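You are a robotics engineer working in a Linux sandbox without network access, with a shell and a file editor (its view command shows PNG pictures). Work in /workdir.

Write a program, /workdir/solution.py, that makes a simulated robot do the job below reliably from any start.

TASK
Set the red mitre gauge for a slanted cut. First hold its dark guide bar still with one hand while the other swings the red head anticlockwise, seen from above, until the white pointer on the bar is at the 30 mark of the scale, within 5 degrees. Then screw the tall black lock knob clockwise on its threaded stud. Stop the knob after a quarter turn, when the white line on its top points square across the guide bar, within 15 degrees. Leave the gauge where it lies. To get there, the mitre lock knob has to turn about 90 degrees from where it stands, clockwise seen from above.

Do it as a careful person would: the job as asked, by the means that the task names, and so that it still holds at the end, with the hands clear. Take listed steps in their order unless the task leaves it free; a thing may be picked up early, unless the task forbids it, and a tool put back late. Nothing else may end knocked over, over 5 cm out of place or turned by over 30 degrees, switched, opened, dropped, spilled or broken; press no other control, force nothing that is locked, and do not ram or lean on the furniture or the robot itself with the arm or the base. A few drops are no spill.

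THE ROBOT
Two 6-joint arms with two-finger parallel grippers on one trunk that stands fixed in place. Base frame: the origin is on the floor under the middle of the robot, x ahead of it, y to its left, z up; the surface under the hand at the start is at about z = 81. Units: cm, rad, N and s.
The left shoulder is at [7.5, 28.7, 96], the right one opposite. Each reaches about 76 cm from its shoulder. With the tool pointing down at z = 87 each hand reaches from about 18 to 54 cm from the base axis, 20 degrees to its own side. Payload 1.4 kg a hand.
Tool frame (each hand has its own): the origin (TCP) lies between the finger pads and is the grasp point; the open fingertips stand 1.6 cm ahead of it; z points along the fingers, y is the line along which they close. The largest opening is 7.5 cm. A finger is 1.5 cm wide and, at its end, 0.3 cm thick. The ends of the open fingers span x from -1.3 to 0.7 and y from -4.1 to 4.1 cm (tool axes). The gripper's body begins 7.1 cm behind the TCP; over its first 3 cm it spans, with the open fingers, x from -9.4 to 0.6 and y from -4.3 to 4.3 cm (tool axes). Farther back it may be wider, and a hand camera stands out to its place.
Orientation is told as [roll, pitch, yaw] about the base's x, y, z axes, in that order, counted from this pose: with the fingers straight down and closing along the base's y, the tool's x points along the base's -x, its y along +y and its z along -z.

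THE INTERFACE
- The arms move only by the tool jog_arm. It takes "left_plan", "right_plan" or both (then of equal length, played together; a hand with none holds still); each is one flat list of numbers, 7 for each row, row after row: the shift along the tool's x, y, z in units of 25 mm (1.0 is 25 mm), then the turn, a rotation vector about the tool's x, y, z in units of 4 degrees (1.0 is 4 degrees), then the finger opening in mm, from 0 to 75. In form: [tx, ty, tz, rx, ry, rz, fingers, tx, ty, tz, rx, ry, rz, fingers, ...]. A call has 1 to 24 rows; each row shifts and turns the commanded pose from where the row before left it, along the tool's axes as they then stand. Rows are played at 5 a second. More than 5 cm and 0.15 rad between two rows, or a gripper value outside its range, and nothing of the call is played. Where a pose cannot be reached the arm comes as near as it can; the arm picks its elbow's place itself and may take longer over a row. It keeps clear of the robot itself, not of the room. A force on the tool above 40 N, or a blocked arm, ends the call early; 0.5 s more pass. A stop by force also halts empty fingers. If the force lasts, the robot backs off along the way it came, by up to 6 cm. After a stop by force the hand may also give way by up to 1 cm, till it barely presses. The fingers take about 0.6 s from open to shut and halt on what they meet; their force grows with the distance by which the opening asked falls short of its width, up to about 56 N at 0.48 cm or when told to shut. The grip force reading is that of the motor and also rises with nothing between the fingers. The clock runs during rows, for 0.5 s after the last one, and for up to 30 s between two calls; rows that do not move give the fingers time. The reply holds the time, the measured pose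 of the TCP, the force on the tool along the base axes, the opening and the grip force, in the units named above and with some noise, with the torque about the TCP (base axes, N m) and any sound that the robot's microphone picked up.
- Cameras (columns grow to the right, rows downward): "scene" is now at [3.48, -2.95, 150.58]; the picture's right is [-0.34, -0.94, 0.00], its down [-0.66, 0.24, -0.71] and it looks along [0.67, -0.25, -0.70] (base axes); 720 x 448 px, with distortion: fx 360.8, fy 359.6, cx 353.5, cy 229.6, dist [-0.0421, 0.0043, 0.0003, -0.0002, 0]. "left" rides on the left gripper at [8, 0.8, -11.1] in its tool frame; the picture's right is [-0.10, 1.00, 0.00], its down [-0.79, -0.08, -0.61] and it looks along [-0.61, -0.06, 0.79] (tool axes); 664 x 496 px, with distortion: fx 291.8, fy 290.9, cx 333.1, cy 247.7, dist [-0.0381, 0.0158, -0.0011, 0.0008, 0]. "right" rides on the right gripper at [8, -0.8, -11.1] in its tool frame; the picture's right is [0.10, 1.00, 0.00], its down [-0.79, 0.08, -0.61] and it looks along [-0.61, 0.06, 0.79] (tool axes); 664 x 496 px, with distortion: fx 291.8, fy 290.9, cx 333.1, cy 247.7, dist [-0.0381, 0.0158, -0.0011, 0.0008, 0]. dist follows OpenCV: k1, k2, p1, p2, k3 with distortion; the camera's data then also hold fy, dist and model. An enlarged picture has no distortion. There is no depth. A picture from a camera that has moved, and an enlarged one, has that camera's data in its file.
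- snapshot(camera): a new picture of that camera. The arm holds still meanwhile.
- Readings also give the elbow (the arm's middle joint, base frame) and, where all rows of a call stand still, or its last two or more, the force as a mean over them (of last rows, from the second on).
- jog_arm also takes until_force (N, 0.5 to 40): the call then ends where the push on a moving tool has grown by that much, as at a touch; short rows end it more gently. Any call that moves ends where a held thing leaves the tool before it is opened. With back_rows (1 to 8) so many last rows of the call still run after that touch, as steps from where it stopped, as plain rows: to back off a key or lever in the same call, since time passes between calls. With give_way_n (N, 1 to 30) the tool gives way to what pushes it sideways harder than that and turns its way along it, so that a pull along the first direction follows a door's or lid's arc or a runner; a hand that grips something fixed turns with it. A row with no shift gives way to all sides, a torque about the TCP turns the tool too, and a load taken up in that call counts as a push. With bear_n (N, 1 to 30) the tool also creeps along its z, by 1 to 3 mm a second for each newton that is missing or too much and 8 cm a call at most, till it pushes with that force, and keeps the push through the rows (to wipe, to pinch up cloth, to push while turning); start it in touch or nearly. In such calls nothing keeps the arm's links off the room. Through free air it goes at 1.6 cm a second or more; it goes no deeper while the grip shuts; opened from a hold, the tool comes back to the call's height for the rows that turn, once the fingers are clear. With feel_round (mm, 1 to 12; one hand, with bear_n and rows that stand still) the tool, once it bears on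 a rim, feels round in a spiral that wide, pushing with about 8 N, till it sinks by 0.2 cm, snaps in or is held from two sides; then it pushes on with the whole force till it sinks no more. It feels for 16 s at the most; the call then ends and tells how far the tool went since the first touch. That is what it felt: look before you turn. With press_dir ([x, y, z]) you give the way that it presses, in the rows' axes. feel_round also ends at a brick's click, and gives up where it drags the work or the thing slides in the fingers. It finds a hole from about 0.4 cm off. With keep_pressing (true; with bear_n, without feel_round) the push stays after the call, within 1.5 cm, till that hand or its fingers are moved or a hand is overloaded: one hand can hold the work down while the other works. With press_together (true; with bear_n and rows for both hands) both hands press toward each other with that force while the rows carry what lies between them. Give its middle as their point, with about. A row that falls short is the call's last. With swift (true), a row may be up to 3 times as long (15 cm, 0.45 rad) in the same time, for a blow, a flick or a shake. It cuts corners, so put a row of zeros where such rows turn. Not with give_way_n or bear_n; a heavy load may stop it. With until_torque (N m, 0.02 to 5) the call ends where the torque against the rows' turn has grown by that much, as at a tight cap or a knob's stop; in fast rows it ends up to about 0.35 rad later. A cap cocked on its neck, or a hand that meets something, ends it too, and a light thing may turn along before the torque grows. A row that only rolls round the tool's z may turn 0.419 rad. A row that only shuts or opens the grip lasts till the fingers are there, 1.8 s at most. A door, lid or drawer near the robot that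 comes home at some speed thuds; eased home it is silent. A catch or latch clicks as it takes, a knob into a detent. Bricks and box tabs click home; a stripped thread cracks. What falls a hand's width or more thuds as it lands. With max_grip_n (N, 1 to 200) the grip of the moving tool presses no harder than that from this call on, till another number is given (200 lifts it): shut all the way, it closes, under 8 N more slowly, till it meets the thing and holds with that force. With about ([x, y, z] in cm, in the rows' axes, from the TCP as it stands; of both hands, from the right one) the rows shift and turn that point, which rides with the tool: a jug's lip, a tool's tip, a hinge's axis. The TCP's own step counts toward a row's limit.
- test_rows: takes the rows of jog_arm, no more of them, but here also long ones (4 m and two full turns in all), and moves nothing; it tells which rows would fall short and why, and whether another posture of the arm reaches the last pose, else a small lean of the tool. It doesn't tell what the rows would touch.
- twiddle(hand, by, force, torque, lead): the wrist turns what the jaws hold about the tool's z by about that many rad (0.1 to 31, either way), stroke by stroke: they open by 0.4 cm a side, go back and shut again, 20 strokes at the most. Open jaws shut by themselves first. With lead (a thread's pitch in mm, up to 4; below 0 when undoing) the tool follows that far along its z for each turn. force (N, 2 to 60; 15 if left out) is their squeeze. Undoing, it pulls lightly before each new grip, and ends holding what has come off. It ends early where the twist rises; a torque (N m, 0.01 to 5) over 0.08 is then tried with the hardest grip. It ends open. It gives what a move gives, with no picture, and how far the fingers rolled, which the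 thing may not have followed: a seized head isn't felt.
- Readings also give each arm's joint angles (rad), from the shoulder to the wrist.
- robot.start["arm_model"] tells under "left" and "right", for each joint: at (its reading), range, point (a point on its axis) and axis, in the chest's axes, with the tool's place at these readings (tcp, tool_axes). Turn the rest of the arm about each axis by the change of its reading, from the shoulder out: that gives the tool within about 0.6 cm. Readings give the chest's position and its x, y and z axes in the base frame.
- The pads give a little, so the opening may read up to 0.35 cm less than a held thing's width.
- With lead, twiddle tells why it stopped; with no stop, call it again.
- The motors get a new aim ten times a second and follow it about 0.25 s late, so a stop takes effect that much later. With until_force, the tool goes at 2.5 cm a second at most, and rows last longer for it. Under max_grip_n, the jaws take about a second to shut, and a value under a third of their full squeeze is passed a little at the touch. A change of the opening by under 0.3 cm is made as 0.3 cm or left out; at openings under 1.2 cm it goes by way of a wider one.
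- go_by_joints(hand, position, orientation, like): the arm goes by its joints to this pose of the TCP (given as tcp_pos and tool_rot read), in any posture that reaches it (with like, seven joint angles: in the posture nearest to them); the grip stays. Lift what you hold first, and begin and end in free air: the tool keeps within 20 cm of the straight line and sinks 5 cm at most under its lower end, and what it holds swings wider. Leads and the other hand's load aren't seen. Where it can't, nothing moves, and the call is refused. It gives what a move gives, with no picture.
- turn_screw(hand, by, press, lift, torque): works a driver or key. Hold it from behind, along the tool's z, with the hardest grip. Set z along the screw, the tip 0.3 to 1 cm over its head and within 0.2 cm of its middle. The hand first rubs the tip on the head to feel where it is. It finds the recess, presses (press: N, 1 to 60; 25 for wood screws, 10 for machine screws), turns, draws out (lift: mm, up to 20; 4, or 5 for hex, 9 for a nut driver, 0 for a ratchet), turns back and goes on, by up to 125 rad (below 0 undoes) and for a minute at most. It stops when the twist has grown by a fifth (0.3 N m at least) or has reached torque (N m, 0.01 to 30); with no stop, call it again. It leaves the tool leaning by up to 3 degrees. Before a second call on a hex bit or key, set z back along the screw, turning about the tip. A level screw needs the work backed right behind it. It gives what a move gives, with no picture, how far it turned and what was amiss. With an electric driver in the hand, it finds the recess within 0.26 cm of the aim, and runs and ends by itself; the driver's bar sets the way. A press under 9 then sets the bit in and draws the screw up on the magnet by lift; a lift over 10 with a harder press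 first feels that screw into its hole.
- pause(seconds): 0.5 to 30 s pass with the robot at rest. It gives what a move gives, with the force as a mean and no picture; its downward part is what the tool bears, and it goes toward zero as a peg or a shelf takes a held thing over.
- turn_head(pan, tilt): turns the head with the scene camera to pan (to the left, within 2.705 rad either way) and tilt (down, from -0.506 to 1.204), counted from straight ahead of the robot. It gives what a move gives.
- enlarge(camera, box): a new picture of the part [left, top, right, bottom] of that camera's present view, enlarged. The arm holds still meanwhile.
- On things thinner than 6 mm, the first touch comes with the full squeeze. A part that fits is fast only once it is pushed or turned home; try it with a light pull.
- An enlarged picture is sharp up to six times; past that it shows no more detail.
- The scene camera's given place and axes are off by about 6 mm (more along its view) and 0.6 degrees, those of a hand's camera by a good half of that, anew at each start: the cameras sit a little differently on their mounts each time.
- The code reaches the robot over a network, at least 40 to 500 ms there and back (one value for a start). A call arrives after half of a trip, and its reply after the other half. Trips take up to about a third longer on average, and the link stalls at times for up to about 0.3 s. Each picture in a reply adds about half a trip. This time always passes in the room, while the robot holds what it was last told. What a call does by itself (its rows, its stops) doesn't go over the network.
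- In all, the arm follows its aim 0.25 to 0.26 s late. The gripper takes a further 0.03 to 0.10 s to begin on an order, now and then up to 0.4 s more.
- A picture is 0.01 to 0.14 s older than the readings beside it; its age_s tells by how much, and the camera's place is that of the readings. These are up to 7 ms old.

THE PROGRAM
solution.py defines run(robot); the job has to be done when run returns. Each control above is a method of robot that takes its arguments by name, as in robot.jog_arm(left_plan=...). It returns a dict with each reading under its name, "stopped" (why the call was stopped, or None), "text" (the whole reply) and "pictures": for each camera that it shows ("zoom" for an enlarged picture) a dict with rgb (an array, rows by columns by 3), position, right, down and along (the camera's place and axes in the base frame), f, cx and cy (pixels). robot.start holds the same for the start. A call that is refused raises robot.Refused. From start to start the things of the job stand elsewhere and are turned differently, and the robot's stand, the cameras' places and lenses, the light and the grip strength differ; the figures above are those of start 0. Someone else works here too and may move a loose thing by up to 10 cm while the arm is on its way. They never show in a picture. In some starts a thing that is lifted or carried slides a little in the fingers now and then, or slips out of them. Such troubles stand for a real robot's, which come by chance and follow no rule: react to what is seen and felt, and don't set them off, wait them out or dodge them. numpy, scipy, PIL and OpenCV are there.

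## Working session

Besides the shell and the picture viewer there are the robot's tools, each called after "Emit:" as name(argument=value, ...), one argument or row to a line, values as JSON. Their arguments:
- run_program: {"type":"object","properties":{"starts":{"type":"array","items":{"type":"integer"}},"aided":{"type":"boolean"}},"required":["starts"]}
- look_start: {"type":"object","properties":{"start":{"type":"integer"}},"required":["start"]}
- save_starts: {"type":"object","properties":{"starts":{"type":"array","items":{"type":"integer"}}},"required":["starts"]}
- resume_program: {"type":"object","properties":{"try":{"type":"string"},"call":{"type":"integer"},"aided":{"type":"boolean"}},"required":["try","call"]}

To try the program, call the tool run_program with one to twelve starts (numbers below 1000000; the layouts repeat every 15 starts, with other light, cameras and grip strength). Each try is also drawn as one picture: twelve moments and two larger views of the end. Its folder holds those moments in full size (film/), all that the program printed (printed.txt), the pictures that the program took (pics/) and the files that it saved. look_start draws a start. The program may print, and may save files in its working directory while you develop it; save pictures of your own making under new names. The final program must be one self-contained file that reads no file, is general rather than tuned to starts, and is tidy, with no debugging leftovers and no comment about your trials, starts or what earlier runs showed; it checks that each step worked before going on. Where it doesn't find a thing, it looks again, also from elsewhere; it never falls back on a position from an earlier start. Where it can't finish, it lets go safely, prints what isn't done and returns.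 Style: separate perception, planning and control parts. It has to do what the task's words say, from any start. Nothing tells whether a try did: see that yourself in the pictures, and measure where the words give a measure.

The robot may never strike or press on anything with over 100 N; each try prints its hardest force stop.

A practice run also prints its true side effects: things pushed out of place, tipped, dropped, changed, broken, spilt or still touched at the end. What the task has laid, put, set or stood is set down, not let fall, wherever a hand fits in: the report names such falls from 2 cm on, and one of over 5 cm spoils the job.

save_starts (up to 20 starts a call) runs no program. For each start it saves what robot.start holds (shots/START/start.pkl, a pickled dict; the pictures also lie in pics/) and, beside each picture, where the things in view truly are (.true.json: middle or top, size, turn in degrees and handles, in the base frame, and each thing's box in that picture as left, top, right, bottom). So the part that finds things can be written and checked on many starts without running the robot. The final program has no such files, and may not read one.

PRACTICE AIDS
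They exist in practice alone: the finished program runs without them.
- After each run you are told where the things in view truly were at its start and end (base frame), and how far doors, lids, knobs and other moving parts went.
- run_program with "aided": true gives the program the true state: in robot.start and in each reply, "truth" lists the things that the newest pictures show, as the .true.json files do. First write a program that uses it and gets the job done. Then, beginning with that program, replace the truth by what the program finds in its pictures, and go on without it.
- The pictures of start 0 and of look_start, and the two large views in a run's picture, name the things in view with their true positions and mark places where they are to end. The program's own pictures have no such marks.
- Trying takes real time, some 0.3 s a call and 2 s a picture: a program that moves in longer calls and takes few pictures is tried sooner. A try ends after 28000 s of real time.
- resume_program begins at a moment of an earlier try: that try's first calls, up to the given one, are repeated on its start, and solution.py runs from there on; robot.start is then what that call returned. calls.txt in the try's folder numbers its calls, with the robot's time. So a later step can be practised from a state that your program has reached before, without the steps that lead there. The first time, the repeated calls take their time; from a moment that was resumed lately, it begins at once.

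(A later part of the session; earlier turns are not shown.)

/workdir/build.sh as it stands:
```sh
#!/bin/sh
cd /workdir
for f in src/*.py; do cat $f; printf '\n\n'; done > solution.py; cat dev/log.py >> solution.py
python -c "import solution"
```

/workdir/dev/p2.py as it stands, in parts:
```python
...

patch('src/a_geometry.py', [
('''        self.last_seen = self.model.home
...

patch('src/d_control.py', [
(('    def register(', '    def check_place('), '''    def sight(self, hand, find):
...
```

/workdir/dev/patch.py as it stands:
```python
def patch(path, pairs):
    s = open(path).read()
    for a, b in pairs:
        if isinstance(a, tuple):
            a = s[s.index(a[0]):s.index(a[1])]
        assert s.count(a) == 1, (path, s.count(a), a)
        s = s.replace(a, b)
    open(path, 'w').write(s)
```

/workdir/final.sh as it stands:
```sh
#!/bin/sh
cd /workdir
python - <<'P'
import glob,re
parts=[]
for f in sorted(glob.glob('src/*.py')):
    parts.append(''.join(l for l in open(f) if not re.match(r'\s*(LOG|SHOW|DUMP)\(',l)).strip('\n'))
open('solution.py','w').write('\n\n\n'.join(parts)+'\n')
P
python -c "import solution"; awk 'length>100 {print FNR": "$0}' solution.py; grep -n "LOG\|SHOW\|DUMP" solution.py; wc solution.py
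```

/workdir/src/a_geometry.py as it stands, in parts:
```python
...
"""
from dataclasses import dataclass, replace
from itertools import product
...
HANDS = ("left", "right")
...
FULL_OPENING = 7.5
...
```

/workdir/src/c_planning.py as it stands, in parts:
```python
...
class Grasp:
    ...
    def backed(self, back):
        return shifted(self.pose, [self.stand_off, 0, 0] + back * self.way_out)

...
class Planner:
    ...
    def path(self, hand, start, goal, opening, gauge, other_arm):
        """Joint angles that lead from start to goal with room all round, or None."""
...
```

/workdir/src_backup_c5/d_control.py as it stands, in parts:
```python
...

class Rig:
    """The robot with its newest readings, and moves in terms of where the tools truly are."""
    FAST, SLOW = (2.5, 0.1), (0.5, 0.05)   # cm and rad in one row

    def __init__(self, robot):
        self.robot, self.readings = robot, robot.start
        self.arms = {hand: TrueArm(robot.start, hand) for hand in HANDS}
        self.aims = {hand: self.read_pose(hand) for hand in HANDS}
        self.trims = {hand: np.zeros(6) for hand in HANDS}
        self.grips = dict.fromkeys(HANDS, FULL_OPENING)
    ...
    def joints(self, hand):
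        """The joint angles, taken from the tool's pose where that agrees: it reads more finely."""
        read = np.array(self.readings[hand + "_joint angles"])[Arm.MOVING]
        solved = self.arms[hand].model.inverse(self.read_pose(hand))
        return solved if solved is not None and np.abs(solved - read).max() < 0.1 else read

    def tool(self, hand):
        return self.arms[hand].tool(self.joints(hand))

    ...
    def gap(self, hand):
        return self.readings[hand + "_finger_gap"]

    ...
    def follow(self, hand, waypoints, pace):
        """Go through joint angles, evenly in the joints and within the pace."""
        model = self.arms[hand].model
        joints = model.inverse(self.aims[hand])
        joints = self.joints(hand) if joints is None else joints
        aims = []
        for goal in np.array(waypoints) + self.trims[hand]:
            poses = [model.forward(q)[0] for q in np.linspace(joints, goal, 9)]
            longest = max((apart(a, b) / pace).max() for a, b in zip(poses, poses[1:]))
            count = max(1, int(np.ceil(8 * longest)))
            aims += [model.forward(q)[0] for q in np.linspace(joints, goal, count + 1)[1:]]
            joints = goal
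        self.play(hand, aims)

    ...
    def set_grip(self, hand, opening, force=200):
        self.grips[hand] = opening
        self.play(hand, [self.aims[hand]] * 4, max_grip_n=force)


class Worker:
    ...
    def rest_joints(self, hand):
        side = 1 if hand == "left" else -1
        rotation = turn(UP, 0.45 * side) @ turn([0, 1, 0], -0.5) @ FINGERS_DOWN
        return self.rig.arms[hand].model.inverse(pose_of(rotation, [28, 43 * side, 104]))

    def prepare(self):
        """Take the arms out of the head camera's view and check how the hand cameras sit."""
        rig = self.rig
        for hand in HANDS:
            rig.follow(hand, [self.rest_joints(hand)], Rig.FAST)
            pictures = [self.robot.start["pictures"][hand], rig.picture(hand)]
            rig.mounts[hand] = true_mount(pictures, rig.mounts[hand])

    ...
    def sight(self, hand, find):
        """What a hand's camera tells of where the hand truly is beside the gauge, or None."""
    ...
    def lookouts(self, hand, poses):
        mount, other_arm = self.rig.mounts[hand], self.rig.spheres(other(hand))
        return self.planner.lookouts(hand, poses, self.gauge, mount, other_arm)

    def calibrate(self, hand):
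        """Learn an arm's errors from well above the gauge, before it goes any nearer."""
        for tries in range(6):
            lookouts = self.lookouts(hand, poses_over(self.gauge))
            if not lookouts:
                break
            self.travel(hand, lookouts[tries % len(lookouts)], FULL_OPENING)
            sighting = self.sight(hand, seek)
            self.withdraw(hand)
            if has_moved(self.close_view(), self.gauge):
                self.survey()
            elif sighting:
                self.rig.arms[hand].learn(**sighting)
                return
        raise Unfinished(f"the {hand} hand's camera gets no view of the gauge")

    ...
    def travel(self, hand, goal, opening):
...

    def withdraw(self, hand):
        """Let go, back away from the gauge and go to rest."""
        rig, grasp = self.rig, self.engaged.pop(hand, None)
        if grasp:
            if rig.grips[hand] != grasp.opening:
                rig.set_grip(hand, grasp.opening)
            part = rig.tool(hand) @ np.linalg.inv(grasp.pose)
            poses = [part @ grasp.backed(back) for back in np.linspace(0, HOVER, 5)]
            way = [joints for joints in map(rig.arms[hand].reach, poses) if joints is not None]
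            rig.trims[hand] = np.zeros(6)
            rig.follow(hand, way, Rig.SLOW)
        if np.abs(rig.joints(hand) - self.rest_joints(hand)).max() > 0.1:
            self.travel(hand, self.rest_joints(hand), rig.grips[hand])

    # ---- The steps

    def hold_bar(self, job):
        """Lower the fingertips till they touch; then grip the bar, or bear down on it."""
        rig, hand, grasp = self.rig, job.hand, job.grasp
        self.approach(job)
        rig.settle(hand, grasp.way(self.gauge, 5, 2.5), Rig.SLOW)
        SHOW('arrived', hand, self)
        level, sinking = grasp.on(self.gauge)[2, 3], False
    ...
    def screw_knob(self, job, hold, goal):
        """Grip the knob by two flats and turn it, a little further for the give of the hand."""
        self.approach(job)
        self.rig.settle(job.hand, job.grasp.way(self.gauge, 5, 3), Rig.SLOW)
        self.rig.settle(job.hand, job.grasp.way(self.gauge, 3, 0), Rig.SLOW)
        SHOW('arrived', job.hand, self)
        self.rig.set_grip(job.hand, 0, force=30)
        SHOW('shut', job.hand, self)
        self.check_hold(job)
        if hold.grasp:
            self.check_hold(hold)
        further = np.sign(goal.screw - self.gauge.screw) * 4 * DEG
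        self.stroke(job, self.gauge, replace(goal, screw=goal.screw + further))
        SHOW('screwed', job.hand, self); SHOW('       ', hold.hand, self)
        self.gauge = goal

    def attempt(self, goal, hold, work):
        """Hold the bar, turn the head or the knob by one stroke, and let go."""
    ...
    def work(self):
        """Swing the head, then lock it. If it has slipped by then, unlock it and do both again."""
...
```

Emit:
resume_program(
  try="020_start140",
  call=89,
)

```text
start 140: the program ran to its end; ended at 182 s after 0 calls; force stops 0; side effects: mitre gauge is still touched; picture: runs/021_start140/film.png
truly, at the start (base frame, cm): mitre gauge middle [58.4, -6.2, 81.4], turned -127.0 degrees; mitre head middle [59.9, -4.2, 83.4], turned to 0.0 degrees (shut 0.0, open 45.0); mitre lock knob middle [62.3, -1.0, 87.0], turned to 0.0 degrees (shut 0.0, open 120.0); sharpener crank middle [50.9, -40.0, 89.7], turned to 0.0 degrees (shut 0.0, open 360.0); right fence knob middle [57.4, -1.5, 84.8], turned to 120.0 degrees (shut 0.0, open 120.0); mitre fence middle [58.0, -6.8, 84.4], slid to 0.0 (shut 0.0, open 5.0); pencil middle [30.0, 40.0, 81.4], turned -90.0 degrees; shavings drawer middle [57.0, -39.5, 82.8], slid to 0.0 (shut 0.0, open 4.0); left fence knob middle [63.2, -5.9, 84.8], turned to 120.0 degrees (shut 0.0, open 120.0)
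truly, at the end (base frame, cm): mitre gauge middle [58.4, -6.1, 81.5], turned -126.0 degrees; mitre head middle [59.2, -3.8, 83.4], turned to 29.5 degrees (shut 0.0, open 45.0); mitre lock knob middle [62.2, -0.9, 87.0], turned to 45.8 degrees (shut 0.0, open 120.0); left fence knob middle [62.8, -3.6, 84.8], turned to 120.0 degrees (shut 0.0, open 120.0); right fence knob middle [55.7, -2.8, 84.8], turned to 120.0 degrees (shut 0.0, open 120.0); mitre fence middle [58.8, -7.0, 84.4], slid to 0.0 (shut 0.0, open 5.0); pencil middle [75.0, 0.0, 81.4], turned -90.0 degrees; shavings drawer middle [57.0, -39.5, 82.8], slid to 0.0 (shut 0.0, open 4.0); sharpener crank middle [50.9, -40.0, 89.7], turned to 0.0 degrees (shut 0.0, open 360.0); pencil middle [75.0, -20.0, 81.4], turned -90.0 degrees; safety goggles middle [90.0, -5.0, 84.7], turned -104.0 degrees; small white panel middle [63.5, 34.0, 83.4], turned -92.0 degrees; large white panel middle [63.0, 35.0, 81.8], turned -89.0 degrees; steel parts dish middle [86.0, -28.0, 83.1], turned -90.0 degrees; wire brush middle [93.0, 25.0, 83.0], turned -90.0 degrees; steel rod middle [64.0, -53.2, 81.5], turned -5.0 degrees
truly, parts that move: mitre head turns from 0 (shut) to 45 (open) degrees: 0 at the start, 0 to 29.7 on the way, 29.5 at the end; mitre lock knob turns from 0 (shut) to 120 (open) degrees: 0 at the start, 0 to 45.8 on the way, 45.8 at the end; sharpener crank turns from 0 (shut) to 360 (open) degrees: 0 at the start, 0 to 0 on the way, 0 at the end; right fence knob turns from 0 (shut) to 120 (open) degrees: 120 at the start, 120 to 120 on the way, 120 at the end; mitre fence slides from 0 (shut) to 50 (open) mm: 0 at the start, 0 to 0 on the way, 0 at the end; shavings drawer slides from 0 (shut) to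 40 (open) mm: 0 at the start, 0 to 0 on the way, 0 at the end; left fence knob turns from 0 (shut) to 120 (open) degrees: 120 at the start, 120 to 120 on the way, 120 at the end; blue tape lock slides from 0 (shut) to 7 (open) mm: 0 at the start, 0 to 0 on the way, 0 at the end
stopped None
text time: 182.2
left_tcp_pos: [62.06, -0.29, 88.68]
left_tool_rot: [0.014, -0.9, -1.042]
left_ft_force: [5.2, -2.1, -0.1]
left_mean force: [5.21, -2.02, 0.15]
left_wrist_torque: [-0.03, 0.03, -0.01]
left_finger_gap: 5.44
left_grip_force: 0.1
left_joint angles: [0.401, 1.03, 0.0, 0.86, 0.454, 1.096, -0.431]
left_elbow: [28.69, 20.42, 109.6]
left hand out of reach, approached as far as the arm can: row 1 (row 1: the arm can't take that pose from this posture; short by 0.0 cm and 0.07 rad)
right_tcp_pos: [50.17, -16.83, 82.99]
right_tool_rot: [0.004, -0.492, 0.894]
right_ft_force: [-0.4, 0.2, 3.2]
right_mean force: [-0.05, 0.2, 3.83]
right_wrist_torque: [-0.12, 0.19, 0.13]
right_finger_gap: 1.85
right_grip_force: 58.4
right_joint angles: [0.236, 0.62, 0.0, 1.641, 0.483, 1.276, -0.599]
right_elbow: [22.89, -25.88, 117.5]
left joints allow a turn about the tool's z of: [1.571, -2.443]
chest position: [-0.01, 0.0, 95.99]
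chest axes: [[1.0, 0.0, 0.0001], [0.0, 1.0, 0.0], [-0.0001, 0.0, 1.0]]
head pan, tilt: [0.002, 0.979]
left_tcp_pos [62.06, -0.29, 88.68]
left_tool_rot [0.014, -0.9, -1.042]
left_ft_force [5.2, -2.1, -0.1]
left_mean force [5.21, -2.02, 0.15]
left_wrist_torque [-0.03, 0.03, -0.01]
left_finger_gap 5.44
left_grip_force 0.1
left_joint angles [0.401, 1.03, 0.0, 0.86, 0.454, 1.096, -0.431]
left_elbow [28.69, 20.42, 109.6]
left hand out of reach, approached as far as the arm can row 1 (row 1: the arm can't take that pose from this posture; short by 0.0 cm and 0.07 rad)
left joints allow a turn about the tool's z of [1.571, -2.443]
[[-2.58309, 3.01942], [-1.53589, 2.05949], [0.0, 0.0], [0.03491, 3.05433], [-1.53589, 1.53589], [0.03491, 3.10669], [-2.05949, 2.05949]]
```

```bash
cd /workdir && cat > solution.py <<'E'
def run(robot):
    def go(name, rows):
        r = robot.jog_arm(left_plan=rows)
        print(name, r["left_tcp_pos"], r["left_tool_rot"], r["stopped"], [v for k, v in r.items() if "reach" in k], r["left_joint angles"])
    go("still", [0,0,0,0,0,0,54]*2)
    go("back", [0,0,-1,0,0,0,54]*4)
    go("back", [0,0,-1,0,0,0,54]*2)
    go("roll", [0,0,0,0,0,2,54]*16)
    go("roll", [0,0,0,0,0,2,54]*4)
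    go("still", [0,0,0,0,0,0,54]*2)
    go("unroll", [0,0,0,0,0,-2,54]*20)
E
```

```text
(no output)
```

Emit:
resume_program(
  try="020_start140",
  call=89,
)

```text
start 140: the program ran to its end; ended at 196 s after 7 calls; force stops 0; side effects: mitre gauge is still touched; picture: runs/022_start140/film.png
truly, at the start (base frame, cm): mitre gauge middle [58.4, -6.2, 81.4], turned -127.0 degrees; mitre head middle [59.9, -4.2, 83.4], turned to 0.0 degrees (shut 0.0, open 45.0); mitre lock knob middle [62.3, -1.0, 87.0], turned to 0.0 degrees (shut 0.0, open 120.0); sharpener crank middle [50.9, -40.0, 89.7], turned to 0.0 degrees (shut 0.0, open 360.0); right fence knob middle [57.4, -1.5, 84.8], turned to 120.0 degrees (shut 0.0, open 120.0); mitre fence middle [58.0, -6.8, 84.4], slid to 0.0 (shut 0.0, open 5.0); pencil middle [30.0, 40.0, 81.4], turned -90.0 degrees; shavings drawer middle [57.0, -39.5, 82.8], slid to 0.0 (shut 0.0, open 4.0); left fence knob middle [63.2, -5.9, 84.8], turned to 120.0 degrees (shut 0.0, open 120.0)
truly, at the end (base frame, cm): mitre gauge middle [58.4, -6.1, 81.4], turned -126.0 degrees; mitre head middle [59.2, -3.8, 83.4], turned to 29.5 degrees (shut 0.0, open 45.0); mitre lock knob middle [62.2, -0.9, 87.0], turned to 45.8 degrees (shut 0.0, open 120.0); mitre fence middle [58.8, -7.0, 84.4], slid to 0.0 (shut 0.0, open 5.0); right fence knob middle [55.7, -2.8, 84.8], turned to 120.0 degrees (shut 0.0, open 120.0); left fence knob middle [62.8, -3.6, 84.8], turned to 120.0 degrees (shut 0.0, open 120.0); shavings drawer middle [57.0, -39.5, 82.8], slid to 0.0 (shut 0.0, open 4.0); sharpener crank middle [50.9, -40.0, 89.7], turned to 0.0 degrees (shut 0.0, open 360.0); pencil middle [75.0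, -20.0, 81.4], turned -90.0 degrees; pencil middle [75.0, 0.0, 81.4], turned -90.0 degrees; small white panel middle [63.5, 34.0, 83.4], turned -92.0 degrees; large white panel middle [63.0, 35.0, 81.8], turned -89.0 degrees; safety goggles middle [90.0, -5.0, 84.7], turned -104.0 degrees; steel parts dish middle [86.0, -28.0, 83.1], turned -90.0 degrees; steel rod middle [64.0, -53.2, 81.5], turned -5.0 degrees; long straight edge middle [81.5, 38.0, 81.4], turned -89.0 degrees
truly, parts that move: mitre head turns from 0 (shut) to 45 (open) degrees: 0 at the start, 0 to 29.5 on the way, 29.5 at the end; mitre lock knob turns from 0 (shut) to 120 (open) degrees: 0 at the start, 0 to 45.8 on the way, 45.8 at the end; sharpener crank turns from 0 (shut) to 360 (open) degrees: 0 at the start, 0 to 0 on the way, 0 at the end; right fence knob turns from 0 (shut) to 120 (open) degrees: 120 at the start, 120 to 120 on the way, 120 at the end; mitre fence slides from 0 (shut) to 50 (open) mm: 0 at the start, 0 to 0 on the way, 0 at the end; shavings drawer slides from 0 (shut) to 40 (open) mm: 0 at the start, 0 to 0 on the way, 0 at the end; left fence knob turns from 0 (shut) to 120 (open) degrees: 120 at the start, 120 to 120 on the way, 120 at the end
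still [62.06, -0.29, 88.68] [0.014, -0.9, -1.042] None [] [0.401, 1.03, 0.0, 0.86, 0.454, 1.096, -0.431]
back [58.51, 6.66, 94.44] [0.024, -0.899, -1.052] None [] [0.302, 0.705, 0.0, 1.206, 0.473, 1.028, -0.518]
back [56.53, 10.02, 97.73] [0.028, -0.9, -1.056] None [] [0.244, 0.571, 0.0, 1.286, 0.55, 0.991, -0.569]
roll [56.12, 10.0, 97.44] [0.894, -0.042, -2.564] None ['row 12 (row 12: joint 6 at its end (1 is at the shoulder); short by 0.1 cm and 0.14 rad)'] [0.278, 0.391, 0.0, 1.696, 0.314, 1.011, -2.046]
roll [56.11, 9.82, 97.46] [0.896, -0.035, -2.571] None ['row 1 (row 1: joint 6 at its end (1 is at the shoulder); short by 0.1 cm and 0.14 rad)'] [0.279, 0.391, 0.0, 1.7, 0.309, 1.011, -2.053]
still [56.13, 9.87, 97.46] [0.896, -0.035, -2.571] None [] [0.279, 0.391, 0.0, 1.7, 0.309, 1.011, -2.053]
unroll [56.11, 9.84, 98.67] [-0.878, -0.271, 0.351] None [] [0.161, 0.637, 0.0, 1.236, 0.564, 0.942, 0.623]
```

```bash
cd /workdir && python3 - <<'E'
import sys; sys.path.insert(0,'dev')
from patch import patch
patch('src/d_control.py', [
('''class Rig:
''','''def persist(action, *arguments):
    """Do something that is safe to repeat, up to four times where it meets a setback."""
    for _ in range(3):
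        try:
            return action(*arguments)
        except Setback as setback:
            print(f"Trying the move again: {setback}.")
    return action(*arguments)


class Rig:
'''),
('for goal in np.array(waypoints) + self.trims[hand]:','for goal in np.reshape(waypoints, (-1, 6)) + self.trims[hand]:'),
('''            rig.follow(hand, [self.rest_joints(hand)], Rig.FAST)
''','''            persist(rig.follow, hand, [self.rest_joints(hand)], Rig.FAST)
'''),
('''            self.travel(hand, lookouts[tries % len(lookouts)], FULL_OPENING)
            sighting = self.sight(hand, seek)
            self.withdraw(hand)
''','''            try:
                self.travel(hand, lookouts[tries % len(lookouts)], FULL_OPENING)
                sighting = self.sight(hand, seek)
            except Setback:
                sighting = None
            self.withdraw(hand)
'''),
(('''    def withdraw(self, hand):''','''    # ---- The steps'''),
'''    def back_off(self, hand):
        """Let go, and leave the gauge by the way that the hand came."""
        rig, grasp = self.rig, self.engaged[hand]
        if abs(rig.gap(hand) - grasp.opening) > 0.5:
            rig.set_grip(hand, grasp.opening)
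        part = rig.tool(hand) @ np.linalg.inv(grasp.pose)
        poses = [part @ grasp.backed(back) for back in np.linspace(0, HOVER, 5)]
        way = [joints for joints in map(rig.arms[hand].reach, poses) if joints is not None]
        rig.trims[hand], rig.grips[hand] = np.zeros(6), grasp.opening
        rig.follow(hand, way, Rig.SLOW)
        del self.engaged[hand]

    def withdraw(self, hand):
        """Take a hand away from the gauge and to rest."""
        if hand in self.engaged:
            persist(self.back_off, hand)
        if np.abs(self.rig.joints(hand) - self.rest_joints(hand)).max() > 0.1:
            persist(self.travel, hand, self.rest_joints(hand), self.rig.grips[hand])

'''),
])
E
./build.sh && sed -n '/def attempt/,$p' src/d_control.py | head -70
```

```text
    def attempt(self, goal, hold, work):
        """Hold the bar, turn the head or the knob by one stroke, and let go."""
        LOG('plan', work.grasp.part, np.degrees([goal.swing, goal.screw]), desc(hold), '|', desc(work), 'room', round(room_between(hold.spheres, work.spheres), 1))
        job = hold
        try:
            if hold.grasp:
                self.hold_bar(hold)
            job = work
            if work.grasp.part == "head":
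                self.swing_head(work, hold, goal)
            else:
                self.screw_knob(work, hold, goal)
        except Setback as setback:
            print(f"Starting the step again: {setback}.")
            self.failed.append(job)
        self.withdraw(work.hand)
        self.withdraw(hold.hand)

    def adjust(self, setting):
        """Work on a part until the head camera shows it well within its tolerance."""
        for _ in range(12):
            if setting.is_well_met(self.gauge):
                return
            step = self.planner.step(setting, self.gauge)
            if step is None:
                break
            self.attempt(*step)
            self.survey()
        if not setting.is_met(self.gauge):
            raise Unfinished(f"the hands could not bring the {setting.part} to its mark")

    def work(self):
        """Swing the head, then lock it. If it has slipped by then, unlock it and do both again."""
        self.prepare()
        self.survey()
        for hand in HANDS:
            self.calibrate(hand)
        self.adjust(SWUNG)
        self.adjust(LOCKED)
        if not SWUNG.is_met(self.gauge):
            for setting in (UNLOCKED, SWUNG, LOCKED):
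                self.adjust(setting)

    def let_go(self):
        """Take both hands away, the one that holds the bar last."""
        holding = [hand for hand, grasp in self.engaged.items() if grasp.part == "bar"]
        for hand in sorted(HANDS, key=holding.count) if self.gauge else ():
            try:
                self.withdraw(hand)
            except (Setback, self.robot.Refused) as trouble:
                print(f"The {hand} hand is not back at rest: {trouble}.")


def report(gauge):
    if gauge is None:
        print("Not done: neither the head nor the knob is set.")
        return
    for setting in (SWUNG, LOCKED):
        verdict = "Done" if setting.is_met(gauge) else "Not done"
        angle = setting.goal - setting.error(gauge)
        print(f"{verdict}: the {setting.part} is at {angle / DEG:.1f} degrees; "
              f"its mark is {setting.goal / DEG:.0f}.")


def run(robot):
    worker = Worker(robot)
    try:
        worker.work()
    except (Setback, Unfinished, robot.Refused) as trouble:
        print(f"Stopped: {trouble}.")
```

```bash
cd /workdir && python3 - <<'E'
import sys; sys.path.insert(0,'dev')
from patch import patch
patch('src/d_control.py', [
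('''        self.withdraw(work.hand)
        self.withdraw(hold.hand)
''','''        self.let_go()
'''),
(('''
    def let_go(self):''','''

def report(gauge):'''),''),
('''    # ---- The steps
''','''    def let_go(self):
        """Take both hands away: the one that holds the bar last, unless it is in the way."""
        holding = [hand for hand, grasp in self.engaged.items() if grasp.part == "bar"]
        first, last = sorted(HANDS, key=holding.count)
        with suppress(Setback):
            self.withdraw(first)
        self.withdraw(last)
        self.withdraw(first)

    # ---- The steps
'''),
('''            try:
                self.travel(hand, lookouts[tries % len(lookouts)], FULL_OPENING)
                sighting = self.sight(hand, seek)
            except Setback:
                sighting = None
''','''            sighting = None
            with suppress(Setback):
                self.travel(hand, lookouts[tries % len(lookouts)], FULL_OPENING)
                sighting = self.sight(hand, seek)
'''),
('''        print(f"Stopped: {trouble}.")
        worker.let_go()
''','''        print(f"Stopped: {trouble}.")
        try:
            if worker.gauge:
                worker.let_go()
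        except (Setback, robot.Refused) as hindrance:
            print(f"The hands are not back at rest: {hindrance}.")
'''),
])
patch('src/a_geometry.py', [('from dataclasses import','from contextlib import suppress\nfrom dataclasses import')])
E
./build.sh && tail -n 45 src/d_control.py
```

```text
                return
            step = self.planner.step(setting, self.gauge)
            if step is None:
                break
            self.attempt(*step)
            self.survey()
        if not setting.is_met(self.gauge):
            raise Unfinished(f"the hands could not bring the {setting.part} to its mark")

    def work(self):
        """Swing the head, then lock it. If it has slipped by then, unlock it and do both again."""
        self.prepare()
        self.survey()
        for hand in HANDS:
            self.calibrate(hand)
        self.adjust(SWUNG)
        self.adjust(LOCKED)
        if not SWUNG.is_met(self.gauge):
            for setting in (UNLOCKED, SWUNG, LOCKED):
                self.adjust(setting)


def report(gauge):
    if gauge is None:
        print("Not done: neither the head nor the knob is set.")
        return
    for setting in (SWUNG, LOCKED):
        verdict = "Done" if setting.is_met(gauge) else "Not done"
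        angle = setting.goal - setting.error(gauge)
        print(f"{verdict}: the {setting.part} is at {angle / DEG:.1f} degrees; "
              f"its mark is {setting.goal / DEG:.0f}.")


def run(robot):
    worker = Worker(robot)
    try:
        worker.work()
    except (Setback, Unfinished, robot.Refused) as trouble:
        print(f"Stopped: {trouble}.")
        try:
            if worker.gauge:
                worker.let_go()
        except (Setback, robot.Refused) as hindrance:
            print(f"The hands are not back at rest: {hindrance}.")
    report(worker.gauge)
```

```bash
cd /workdir && python3 - <<'E'
import sys; sys.path.insert(0,'dev')
from patch import patch
patch('src/d_control.py', [('''        self.gauge = goal

    def attempt''','''
    def attempt''')])
E
./build.sh && sed -n '/def screw_knob/,/def attempt/p' src/d_control.py
```

```text
    def screw_knob(self, job, hold, goal):
        """Grip the knob by two flats and turn it, a little further for the give of the hand."""
        self.approach(job)
        self.rig.settle(job.hand, job.grasp.way(self.gauge, 5, 3), Rig.SLOW)
        self.rig.settle(job.hand, job.grasp.way(self.gauge, 3, 0), Rig.SLOW)
        SHOW('arrived', job.hand, self)
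        self.rig.set_grip(job.hand, 0, force=30)
        SHOW('shut', job.hand, self)
        self.check_hold(job)
        if hold.grasp:
            self.check_hold(hold)
        further = np.sign(goal.screw - self.gauge.screw) * 4 * DEG
        self.stroke(job, self.gauge, replace(goal, screw=goal.screw + further))
        SHOW('screwed', job.hand, self); SHOW('       ', hold.hand, self)

    def attempt(self, goal, hold, work):
```

Emit:
run_program(
  starts=[140,150,155,149,165,170],
  aided=false,
)

```text
start 140: the program ran to its end; ended at 288 s after 137 calls; force stops 0; side effects: none; picture: runs/023_start140/film.png
truly, at the start (base frame, cm): mitre gauge middle [58.4, -6.2, 81.4], turned -127.0 degrees; mitre head middle [59.9, -4.2, 83.4], turned to 0.0 degrees (shut 0.0, open 45.0); mitre lock knob middle [62.3, -1.0, 87.0], turned to 0.0 degrees (shut 0.0, open 120.0); sharpener crank middle [50.9, -40.0, 89.7], turned to 0.0 degrees (shut 0.0, open 360.0); right fence knob middle [57.4, -1.5, 84.8], turned to 120.0 degrees (shut 0.0, open 120.0); mitre fence middle [58.0, -6.8, 84.4], slid to 0.0 (shut 0.0, open 5.0); pencil middle [30.0, 40.0, 81.4], turned -90.0 degrees; shavings drawer middle [57.0, -39.5, 82.8], slid to 0.0 (shut 0.0, open 4.0); left fence knob middle [63.2, -5.9, 84.8], turned to 120.0 degrees (shut 0.0, open 120.0)
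truly, at the end (base frame, cm): mitre gauge middle [58.4, -6.1, 81.4], turned -125.0 degrees; mitre head middle [59.1, -3.7, 83.4], turned to 29.3 degrees (shut 0.0, open 45.0); mitre lock knob middle [62.1, -0.8, 87.0], turned to 91.6 degrees (shut 0.0, open 120.0); pencil middle [30.0, 40.0, 81.4], turned -90.0 degrees; sharpener crank middle [50.9, -40.0, 89.7], turned to 0.0 degrees (shut 0.0, open 360.0); shavings drawer middle [57.0, -39.5, 82.8], slid to 0.0 (shut 0.0, open 4.0); short pine board middle [40.0, -70.0, 81.9], turned -88.0 degrees; blue tape hook middle [51.4, 64.9, 82.8], slid to -0.0 (shut 0.0, open 4.0); blue tape lock middle [54.9, 64.0, 82.8], slid to 0.0 (shut 0.0, open 0.7); blue tape measure middle [54.5, 67.7, 83.0], turned -80.0 degrees; small white panel middle [63.5, 34.0, 83.4], turned -92.0 degrees; large white panel middle [63.0, 35.0, 81.8], turned -89.0 degrees; steel rod middle [64.0, -53.2, 81.5], turned -5.0 degrees
truly, parts that move: mitre head turns from 0 (shut) to 45 (open) degrees: 0 at the start, -0.1 to 29.8 on the way, 29.3 at the end; mitre lock knob turns from 0 (shut) to 120 (open) degrees: 0 at the start, 0 to 91.6 on the way, 91.6 at the end; sharpener crank turns from 0 (shut) to 360 (open) degrees: 0 at the start, 0 to 0 on the way, 0 at the end; right fence knob turns from 0 (shut) to 120 (open) degrees: 120 at the start, 120 to 120 on the way, 120 at the end; mitre fence slides from 0 (shut) to 50 (open) mm: 0 at the start, 0 to 0 on the way, 0 at the end; shavings drawer slides from 0 (shut) to 40 (open) mm: 0 at the start, 0 to 0 on the way, 0 at the end; left fence knob turns from 0 (shut) to 120 (open) degrees: 120 at the start, 120 to 120 on the way, 120 at the end; blue tape lock slides from 0 (shut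) to 7 (open) mm: 0 at the start, 0 to 0 on the way, 0 at the end
Trying the move again: the left arm stopped: row 1 (row 1: the arm can't take that pose from this posture; short by 0.0 cm and 0.07 rad).
Done: the head is at 29.4 degrees; its mark is 30.
Done: the knob is at 90.9 degrees; its mark is 90.

start 150: the program ran to its end; ended at 650 s after 303 calls; force stops 0; side effects: none; picture: runs/023_start150/film.png
truly, at the start (base frame, cm): mitre gauge middle [56.6, -0.1, 81.4], turned 176.0 degrees; mitre head middle [59.2, -0.3, 83.4], turned to 0.0 degrees (shut 0.0, open 45.0); mitre lock knob middle [63.1, -0.6, 87.0], turned to 0.0 degrees (shut 0.0, open 120.0); pencil middle [30.0, 50.0, 81.4], turned -90.0 degrees; sharpener crank middle [50.9, -30.0, 89.7], turned to 0.0 degrees (shut 0.0, open 360.0); mitre fence middle [55.9, -0.1, 84.4], slid to 0.0 (shut 0.0, open 5.0); shavings drawer middle [57.0, -29.5, 82.8], slid to 0.0 (shut 0.0, open 4.0); left fence knob middle [59.5, -3.9, 84.8], turned to 120.0 degrees (shut 0.0, open 120.0); right fence knob middle [60.0, 3.2, 84.8], turned to 120.0 degrees (shut 0.0, open 120.0); small white panel middle [63.5, 44.0, 83.4], turned -92.0 degrees; large white panel middle [63.0, 45.0, 81.8], turned -89.0 degrees; blue tape hook middle [51.4, 74.9, 82.8], slid to -0.0 (shut 0.0, open 4.0); blue tape lock middle [54.9, 74.0, 82.8], slid to 0.0 (shut 0.0, open 0.7)
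truly, at the end (base frame, cm): mitre gauge middle [57.0, 0.1, 81.4], turned 175.0 degrees; mitre head middle [59.4, 0.7, 83.4], turned to 30.6 degrees (shut 0.0, open 45.0); mitre lock knob middle [63.5, -0.5, 87.0], turned to 90.4 degrees (shut 0.0, open 120.0); pencil middle [30.0, 50.0, 81.4], turned -90.0 degrees; sharpener crank middle [50.9, -30.0, 89.7], turned to 0.0 degrees (shut 0.0, open 360.0); short pine board middle [40.0, -60.0, 81.9], turned -88.0 degrees; shavings drawer middle [57.0, -29.5, 82.8], slid to 0.0 (shut 0.0, open 4.0); small white panel middle [63.5, 44.0, 83.4], turned -92.0 degrees; large white panel middle [63.0, 45.0, 81.8], turned -89.0 degrees; steel rod middle [64.0, -43.2, 81.5], turned -5.0 degrees; steel flat bar middle [64.0, -49.0, 81.3], turned 2.0 degrees; sanding block middle [62.0, -63.0, 82.5], turned -70.0 degrees
truly, parts that move: mitre head turns from 0 (shut) to 45 (open) degrees: 0 at the start, 0 to 30.6 on the way, 30.6 at the end; mitre lock knob turns from 0 (shut) to 120 (open) degrees: 0 at the start, 0 to 90.4 on the way, 90.4 at the end; sharpener crank turns from 0 (shut) to 360 (open) degrees: 0 at the start, 0 to 0 on the way, 0 at the end; mitre fence slides from 0 (shut) to 50 (open) mm: 0 at the start, 0 to 0 on the way, 0 at the end; shavings drawer slides from 0 (shut) to 40 (open) mm: 0 at the start, 0 to 0 on the way, 0 at the end; left fence knob turns from 0 (shut) to 120 (open) degrees: 120 at the start, 120 to 120 on the way, 120 at the end; right fence knob turns from 0 (shut) to 120 (open) degrees: 120 at the start, 120 to 120 on the way, 120 at the end; blue tape hook slides from 0 (shut) to 40 (open) mm: -0 at the start, -0 to -0 on the way, -0 at the end
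Starting the step again: the left arm cannot reach its place.
Done: the head is at 30.4 degrees; its mark is 30.
Done: the knob is at 90.3 degrees; its mark is 90.

start 155: the program ran to its end; ended at 380 s after 182 calls; force stops 0; side effects: none; picture: runs/023_start155/film.png
truly, at the start (base frame, cm): mitre gauge middle [58.4, -6.2, 81.4], turned -127.0 degrees; mitre head middle [59.9, -4.2, 83.4], turned to 0.0 degrees (shut 0.0, open 45.0); mitre lock knob middle [62.3, -1.0, 87.0], turned to 0.0 degrees (shut 0.0, open 120.0); mitre fence middle [58.0, -6.8, 84.4], slid to 0.0 (shut 0.0, open 5.0); right fence knob middle [57.4, -1.5, 84.8], turned to 120.0 degrees (shut 0.0, open 120.0); pencil middle [30.0, 40.0, 81.4], turned -90.0 degrees; sharpener crank middle [50.9, -40.0, 89.7], turned to 0.0 degrees (shut 0.0, open 360.0); left fence knob middle [63.2, -5.9, 84.8], turned to 120.0 degrees (shut 0.0, open 120.0); shavings drawer middle [57.0, -39.5, 82.8], slid to 0.0 (shut 0.0, open 4.0); small white panel middle [63.5, 34.0, 83.4], turned -92.0 degrees; large white panel middle [63.0, 35.0, 81.8], turned -89.0 degrees
truly, at the end (base frame, cm): mitre gauge middle [58.9, -6.4, 81.4], turned -125.0 degrees; mitre head middle [59.7, -4.0, 83.4], turned to 28.8 degrees (shut 0.0, open 45.0); mitre lock knob middle [62.6, -1.1, 87.0], turned to 90.6 degrees (shut 0.0, open 120.0); pencil middle [30.0, 40.0, 81.4], turned -90.0 degrees; sharpener crank middle [50.9, -40.0, 89.7], turned to 0.0 degrees (shut 0.0, open 360.0); shavings drawer middle [57.0, -39.5, 82.8], slid to 0.0 (shut 0.0, open 4.0); short pine board middle [40.0, -70.0, 81.9], turned -88.0 degrees; blue tape hook middle [51.4, 64.9, 82.8], slid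 to -0.0 (shut 0.0, open 4.0); blue tape lock middle [54.9, 64.0, 82.8], slid to 0.0 (shut 0.0, open 0.7); blue tape measure middle [54.5, 67.7, 83.0], turned -80.0 degrees; small white panel middle [63.5, 34.0, 83.4], turned -92.0 degrees; large white panel middle [63.0, 35.0, 81.8], turned -89.0 degrees; steel rod middle [64.0, -53.2, 81.5], turned -5.0 degrees
truly, parts that move: mitre head turns from 0 (shut) to 45 (open) degrees: 0 at the start, -0.3 to 29.6 on the way, 28.8 at the end; mitre lock knob turns from 0 (shut) to 120 (open) degrees: 0 at the start, 0 to 90.6 on the way, 90.6 at the end; mitre fence slides from 0 (shut) to 50 (open) mm: 0 at the start, 0 to 0 on the way, 0 at the end; right fence knob turns from 0 (shut) to 120 (open) degrees: 120 at the start, 120 to 120 on the way, 120 at the end; sharpener crank turns from 0 (shut) to 360 (open) degrees: 0 at the start, 0 to 0 on the way, 0 at the end; left fence knob turns from 0 (shut) to 120 (open) degrees: 120 at the start, 120 to 120 on the way, 120 at the end; shavings drawer slides from 0 (shut) to 40 (open) mm: 0 at the start, 0 to 0 on the way, 0 at the end; blue tape hook slides from 0 (shut) to 40 (open) mm: -0 at the start, -0 to -0 on the way, -0 at the end
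Trying the move again: the left arm stopped: row 1 (row 1: the arm can't take that pose from this posture; short by 0.0 cm and 0.052 rad).
Trying the move again: the left arm stopped: row 1 (row 1: the arm can't take that pose from this posture; short by 0.0 cm and 0.052 rad).
Done: the head is at 29.0 degrees; its mark is 30.
Done: the knob is at 90.4 degrees; its mark is 90.

start 149: the program ran to its end; ended at 263 s after 133 calls; force stops 0; side effects: none; picture: runs/023_start149/film.png
truly, at the start (base frame, cm): mitre gauge middle [57.7, -18.2, 81.4], turned -86.0 degrees; mitre head middle [57.5, -15.6, 83.4], turned to 0.0 degrees (shut 0.0, open 45.0); mitre lock knob middle [57.2, -11.7, 87.0], turned to 0.0 degrees (shut 0.0, open 120.0); right fence knob middle [53.9, -15.3, 84.8], turned to 120.0 degrees (shut 0.0, open 120.0); pencil middle [35.0, 30.0, 81.4], turned -90.0 degrees; mitre fence middle [57.7, -18.9, 84.4], slid to 0.0 (shut 0.0, open 5.0); left fence knob middle [61.1, -14.8, 84.8], turned to 120.0 degrees (shut 0.0, open 120.0); sharpener crank middle [55.9, -50.0, 89.7], turned to 0.0 degrees (shut 0.0, open 360.0)
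truly, at the end (base frame, cm): mitre gauge middle [57.9, -18.0, 81.4], turned -88.0 degrees; mitre head middle [57.0, -15.7, 83.4], turned to 30.4 degrees (shut 0.0, open 45.0); mitre lock knob middle [57.7, -11.5, 87.0], turned to 92.6 degrees (shut 0.0, open 120.0); pencil middle [35.0, 30.0, 81.4], turned -90.0 degrees; sharpener crank middle [55.9, -50.0, 89.7], turned to 0.0 degrees (shut 0.0, open 360.0); blue tape hook middle [56.4, 54.9, 82.8], slid to -0.0 (shut 0.0, open 4.0); shavings drawer middle [62.0, -49.5, 82.8], slid to 0.0 (shut 0.0, open 4.0); right fence knob middle [53.7, -17.1, 84.8], turned to 120.0 degrees (shut 0.0, open 120.0); blue tape lock middle [59.9, 54.0, 82.8], slid to 0.0 (shut 0.0, open 0.7); blue tape measure middle [59.5, 57.7, 83.0], turned -80.0 degrees; mitre fence middle [58.8, -18.4, 84.4], slid to -0.0 (shut 0.0, open 5.0)
truly, parts that move: mitre head turns from 0 (shut) to 45 (open) degrees: 0 at the start, 0 to 30.5 on the way, 30.4 at the end; mitre lock knob turns from 0 (shut) to 120 (open) degrees: 0 at the start, 0 to 92.6 on the way, 92.6 at the end; right fence knob turns from 0 (shut) to 120 (open) degrees: 120 at the start, 120 to 120 on the way, 120 at the end; mitre fence slides from 0 (shut) to 50 (open) mm: 0 at the start, 0 to 0 on the way, -0 at the end; left fence knob turns from 0 (shut) to 120 (open) degrees: 120 at the start, 120 to 120 on the way, 120 at the end; sharpener crank turns from 0 (shut) to 360 (open) degrees: 0 at the start, 0 to 0 on the way, 0 at the end; blue tape lock slides from 0 (shut) to 7 (open) mm: 0 at the start, 0 to 0 on the way, 0 at the end; blue tape hook slides from 0 (shut) to 40 (open) mm: -0 at the start, -0 to -0 on the way, -0 at the end
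Done: the head is at 30.3 degrees; its mark is 30.
Done: the knob is at 92.4 degrees; its mark is 90.

start 165: the program ran to its end; ended at 514 s after 263 calls; force stops 0; side effects: none; picture: runs/023_start165/film.png
truly, at the start (base frame, cm): mitre gauge middle [56.6, -0.1, 81.4], turned 176.0 degrees; mitre head middle [59.2, -0.3, 83.4], turned to 0.0 degrees (shut 0.0, open 45.0); mitre lock knob middle [63.1, -0.6, 87.0], turned to 0.0 degrees (shut 0.0, open 120.0); sharpener crank middle [50.9, -30.0, 89.7], turned to 0.0 degrees (shut 0.0, open 360.0); mitre fence middle [55.9, -0.1, 84.4], slid to 0.0 (shut 0.0, open 5.0); left fence knob middle [59.5, -3.9, 84.8], turned to 120.0 degrees (shut 0.0, open 120.0); right fence knob middle [60.0, 3.2, 84.8], turned to 120.0 degrees (shut 0.0, open 120.0); shavings drawer middle [57.0, -29.5, 82.8], slid to 0.0 (shut 0.0, open 4.0); pencil middle [30.0, 50.0, 81.4], turned -90.0 degrees
truly, at the end (base frame, cm): mitre gauge middle [56.9, -0.3, 81.4], turned 177.0 degrees; mitre head middle [59.3, 0.4, 83.4], turned to 32.0 degrees (shut 0.0, open 45.0); mitre lock knob middle [63.4, -0.6, 87.0], turned to 90.1 degrees (shut 0.0, open 120.0); pencil middle [30.0, 50.0, 81.4], turned -90.0 degrees; sharpener crank middle [50.9, -30.0, 89.7], turned to 0.0 degrees (shut 0.0, open 360.0); short pine board middle [40.0, -60.0, 81.9], turned -88.0 degrees; shavings drawer middle [57.0, -29.5, 82.8], slid to 0.0 (shut 0.0, open 4.0); small white panel middle [63.5, 44.0, 83.4], turned -92.0 degrees; large white panel middle [63.0, 45.0, 81.8], turned -89.0 degrees; steel rod middle [64.0, -43.2, 81.5], turned -5.0 degrees; steel flat bar middle [64.0, -49.0, 81.3], turned 2.0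 degrees
truly, parts that move: mitre head turns from 0 (shut) to 45 (open) degrees: 0 at the start, -0.1 to 32 on the way, 32 at the end; mitre lock knob turns from 0 (shut) to 120 (open) degrees: 0 at the start, 0 to 90.1 on the way, 90.1 at the end; sharpener crank turns from 0 (shut) to 360 (open) degrees: 0 at the start, 0 to 0 on the way, 0 at the end; mitre fence slides from 0 (shut) to 50 (open) mm: 0 at the start, 0 to 0 on the way, -0 at the end; left fence knob turns from 0 (shut) to 120 (open) degrees: 120 at the start, 120 to 120 on the way, 120 at the end; right fence knob turns from 0 (shut) to 120 (open) degrees: 120 at the start, 120 to 120 on the way, 120 at the end; shavings drawer slides from 0 (shut) to 40 (open) mm: 0 at the start, 0 to 0 on the way, 0 at the end
Done: the head is at 32.0 degrees; its mark is 30.
Done: the knob is at 87.8 degrees; its mark is 90.

start 170: the program ran to its end; ended at 337 s after 174 calls; force stops 0; side effects: none; picture: runs/023_start170/film.png
truly, at the start (base frame, cm): mitre gauge middle [58.4, -6.2, 81.4], turned -127.0 degrees; mitre head middle [59.9, -4.2, 83.4], turned to 0.0 degrees (shut 0.0, open 45.0); mitre lock knob middle [62.3, -1.0, 87.0], turned to 0.0 degrees (shut 0.0, open 120.0); mitre fence middle [58.0, -6.8, 84.4], slid to 0.0 (shut 0.0, open 5.0); sharpener crank middle [50.9, -40.0, 89.7], turned to 0.0 degrees (shut 0.0, open 360.0); right fence knob middle [57.4, -1.5, 84.8], turned to 120.0 degrees (shut 0.0, open 120.0); left fence knob middle [63.2, -5.9, 84.8], turned to 120.0 degrees (shut 0.0, open 120.0); pencil middle [30.0, 40.0, 81.4], turned -90.0 degrees; shavings drawer middle [57.0, -39.5, 82.8], slid to 0.0 (shut 0.0, open 4.0)
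truly, at the end (base frame, cm): mitre gauge middle [58.8, -6.4, 81.4], turned -125.0 degrees; mitre head middle [59.6, -4.0, 83.4], turned to 29.1 degrees (shut 0.0, open 45.0); mitre lock knob middle [62.6, -1.1, 87.0], turned to 90.6 degrees (shut 0.0, open 120.0); pencil middle [30.0, 40.0, 81.4], turned -90.0 degrees; sharpener crank middle [50.9, -40.0, 89.7], turned to 0.0 degrees (shut 0.0, open 360.0); shavings drawer middle [57.0, -39.5, 82.8], slid to 0.0 (shut 0.0, open 4.0); short pine board middle [40.0, -70.0, 81.9], turned -88.0 degrees; blue tape hook middle [51.4, 64.9, 82.8], slid to -0.0 (shut 0.0, open 4.0); blue tape lock middle [54.9, 64.0, 82.8], slid to 0.0 (shut 0.0, open 0.7); blue tape measure middle [54.5, 67.7, 83.0], turned -80.0 degrees; small white panel middle [63.5, 34.0, 83.4], turned -92.0 degrees; large white panel middle [63.0, 35.0, 81.8], turned -89.0 degrees; steel rod middle [64.0, -53.2, 81.5], turned -5.0 degrees
truly, parts that move: mitre head turns from 0 (shut) to 45 (open) degrees: 0 at the start, -0.3 to 29.6 on the way, 29.1 at the end; mitre lock knob turns from 0 (shut) to 120 (open) degrees: 0 at the start, 0 to 90.6 on the way, 90.6 at the end; mitre fence slides from 0 (shut) to 50 (open) mm: 0 at the start, 0 to 0 on the way, 0 at the end; sharpener crank turns from 0 (shut) to 360 (open) degrees: 0 at the start, 0 to 0 on the way, 0 at the end; right fence knob turns from 0 (shut) to 120 (open) degrees: 120 at the start, 120 to 120 on the way, 120 at the end; left fence knob turns from 0 (shut) to 120 (open) degrees: 120 at the start, 120 to 120 on the way, 120 at the end; shavings drawer slides from 0 (shut) to 40 (open) mm: 0 at the start, 0 to 0 on the way, 0 at the end; blue tape hook slides from 0 (shut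) to 40 (open) mm: -0 at the start, -0 to -0 on the way, -0 at the end
Trying the move again: the left arm stopped: row 1 (row 1: the arm can't take that pose from this posture; short by 0.0 cm and 0.052 rad).
Trying the move again: the left arm stopped: row 1 (row 1: the arm can't take that pose from this posture; short by 0.0 cm and 0.052 rad).
Done: the head is at 29.3 degrees; its mark is 30.
Done: the knob is at 90.2 degrees; its mark is 90.
```

```bash
cd /workdir && ./final.sh && python -m pyflakes solution.py 2>&1 | head; grep -n "open(\|pickle\|truth\|start 1\|layout\|TODO" solution.py; grep -n "^plan\|^survey" runs/023_start150/log.txt | cut -c1-190; grep -n "^screwed" runs/023_start155/log.txt runs/023_start170/log.txt | cut -c1-190
```

```text
 1486  8374 69363 solution.py
python3.13: No module named pyflakes
1:survey (array([58.68, -0.51, 79.35]), array([175.52,  -0.38]), 478, 101, np.float64(0.9)) 0.007951463266387737
6:plan head [14.81  0.01] r at[14.8 -0.   1.6] yaw180 p0.60 l0.00 sl0.00 c0.36 | l at[-2.  -7.5  4.8] yaw140 p0.75 l-0.20 sl0.77 c2.46 room 4.0
29:survey (array([58.63, -0.44, 79.42]), array([175.18,  14.82]), 436, 100, np.float64(0.83)) 0.43622535139515844
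30:plan head [30.    0.44] r at[14.8  0.1  1.7] yaw180 p0.60 l0.10 sl0.10 c0.61 | l at[-1.7 -7.6  4.8] yaw140 p0.60 l-0.40 sl0.71 c1.71 room 3.8
53:survey (array([58.58, -0.35, 79.52]), array([174.87,  30.29]), 442, 98, np.float64(0.88)) 0.32707549117244084
54:plan knob [30.29 30.22] l at[14.8 -0.1  1.7] yaw180 p0.75 l-0.20 sl0.20 c2.12 | r at[0.3 0.6 8.2] yaw-112 p1.05 l-0.10 sl0.10 c1.58 room 4.7
71:survey (array([58.73, -0.3 , 79.51]), array([174.66,  30.44]), 435, 100, np.float64(0.86)) 30.44754245651345
72:plan knob [30.44 50.3 ] r at[14.8  0.1  1.7] yaw180 p0.60 l0.10 sl0.10 c0.61 | l at[ 0.7 -0.2  8.2] yaw158 p1.05 l0.10 sl1.05 c3.67 room 3.6
87:survey (array([58.74, -0.45, 79.5 ]), array([174.92,  30.4 ]), 431, 100, np.float64(0.86)) 33.231070061739196
88:plan knob [30.4  61.62] l at[14.8 -0.1  1.6] yaw180 p0.75 l-0.10 sl0.10 c1.43 | r at[-0.1  0.6  8.4] yaw-67 p0.90 l-0.20 sl0.92 c6.59 room 5.3
106:survey (array([58.76, -0.42, 79.5 ]), array([174.79,  30.51]), 435, 100, np.float64(0.86)) 62.4325815090877
107:plan knob [30.51 76.22] l at[14.8 -0.1  1.7] yaw180 p0.60 l-0.10 sl0.10 c0.61 | r at[-0.3  0.6  8.2] yaw-67 p1.05 l0.10 sl1.05 c1.56 room 3.6
126:survey (array([58.95, -0.29, 79.54]), array([174.75,  30.53]), 421, 98, np.float64(0.84)) 75.66650411480252
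127:plan knob [30.53 90.  ] r at[14.8  0.1  1.7] yaw180 p0.60 l0.10 sl0.10 c0.61 | l at[0.6 0.3 8.2] yaw-158 p1.05 l0.10 sl1.05 c3.04 room 3.5
145:survey (array([58.97, -0.3 , 79.51]), array([174.81,  30.43]), 438, 95, np.float64(0.87)) 90.29935309386529
runs/023_start155/log.txt:48:screwed l at [-5.54 -0.5   8.01] lag [ 0.07 -0.36  0.53] [-1.5  0.7  1.6] F [-10.3, 3.6, 0.2] T [-0.22, 0.27, 0.21] gap 2.66 27.7 []
runs/023_start155/log.txt:67:screwed l at [-5.43 -0.69  7.16] lag [ 0.13  0.2  -0.04] [-0.5 -1.3  0.8] F [-6.2, 2.7, -0.1] T [0.03, -0.05, 0.26] gap 2.59 29.7 []
runs/023_start155/log.txt:86:screwed l at [-5.53 -0.89  7.57] lag [ 0.08  0.48 -0.06] [-1.6  0.9  1.8] F [-11.2, 4.4, -0.1] T [-0.38, 0.35, 0.27] gap 2.66 27.5 []
runs/023_start170/log.txt:48:screwed l at [-5.58 -0.48  8.23] lag [-0.16 -0.26  0.45] [-1.5  0.8  1.4] F [-7.4, 1.6, 0.0] T [-0.25, 0.32, 0.21] gap 2.66 25.4 []
runs/023_start170/log.txt:67:screwed l at [-5.42 -0.4   8.06] lag [0.3  0.17 0.08] [-0.2 -0.9  0.8] F [-7.9, 2.0, 0.6] T [-0.01, -0.15, 0.24] gap 2.59 29.6 []
runs/023_start170/log.txt:86:screwed l at [-5.53 -0.52  8.41] lag [0.33 0.4  0.13] [-1.4  0.2  1.9] F [-14.2, 5.2, 0.4] T [-0.37, 0.09, 0.29] gap 2.66 26.5 []
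```

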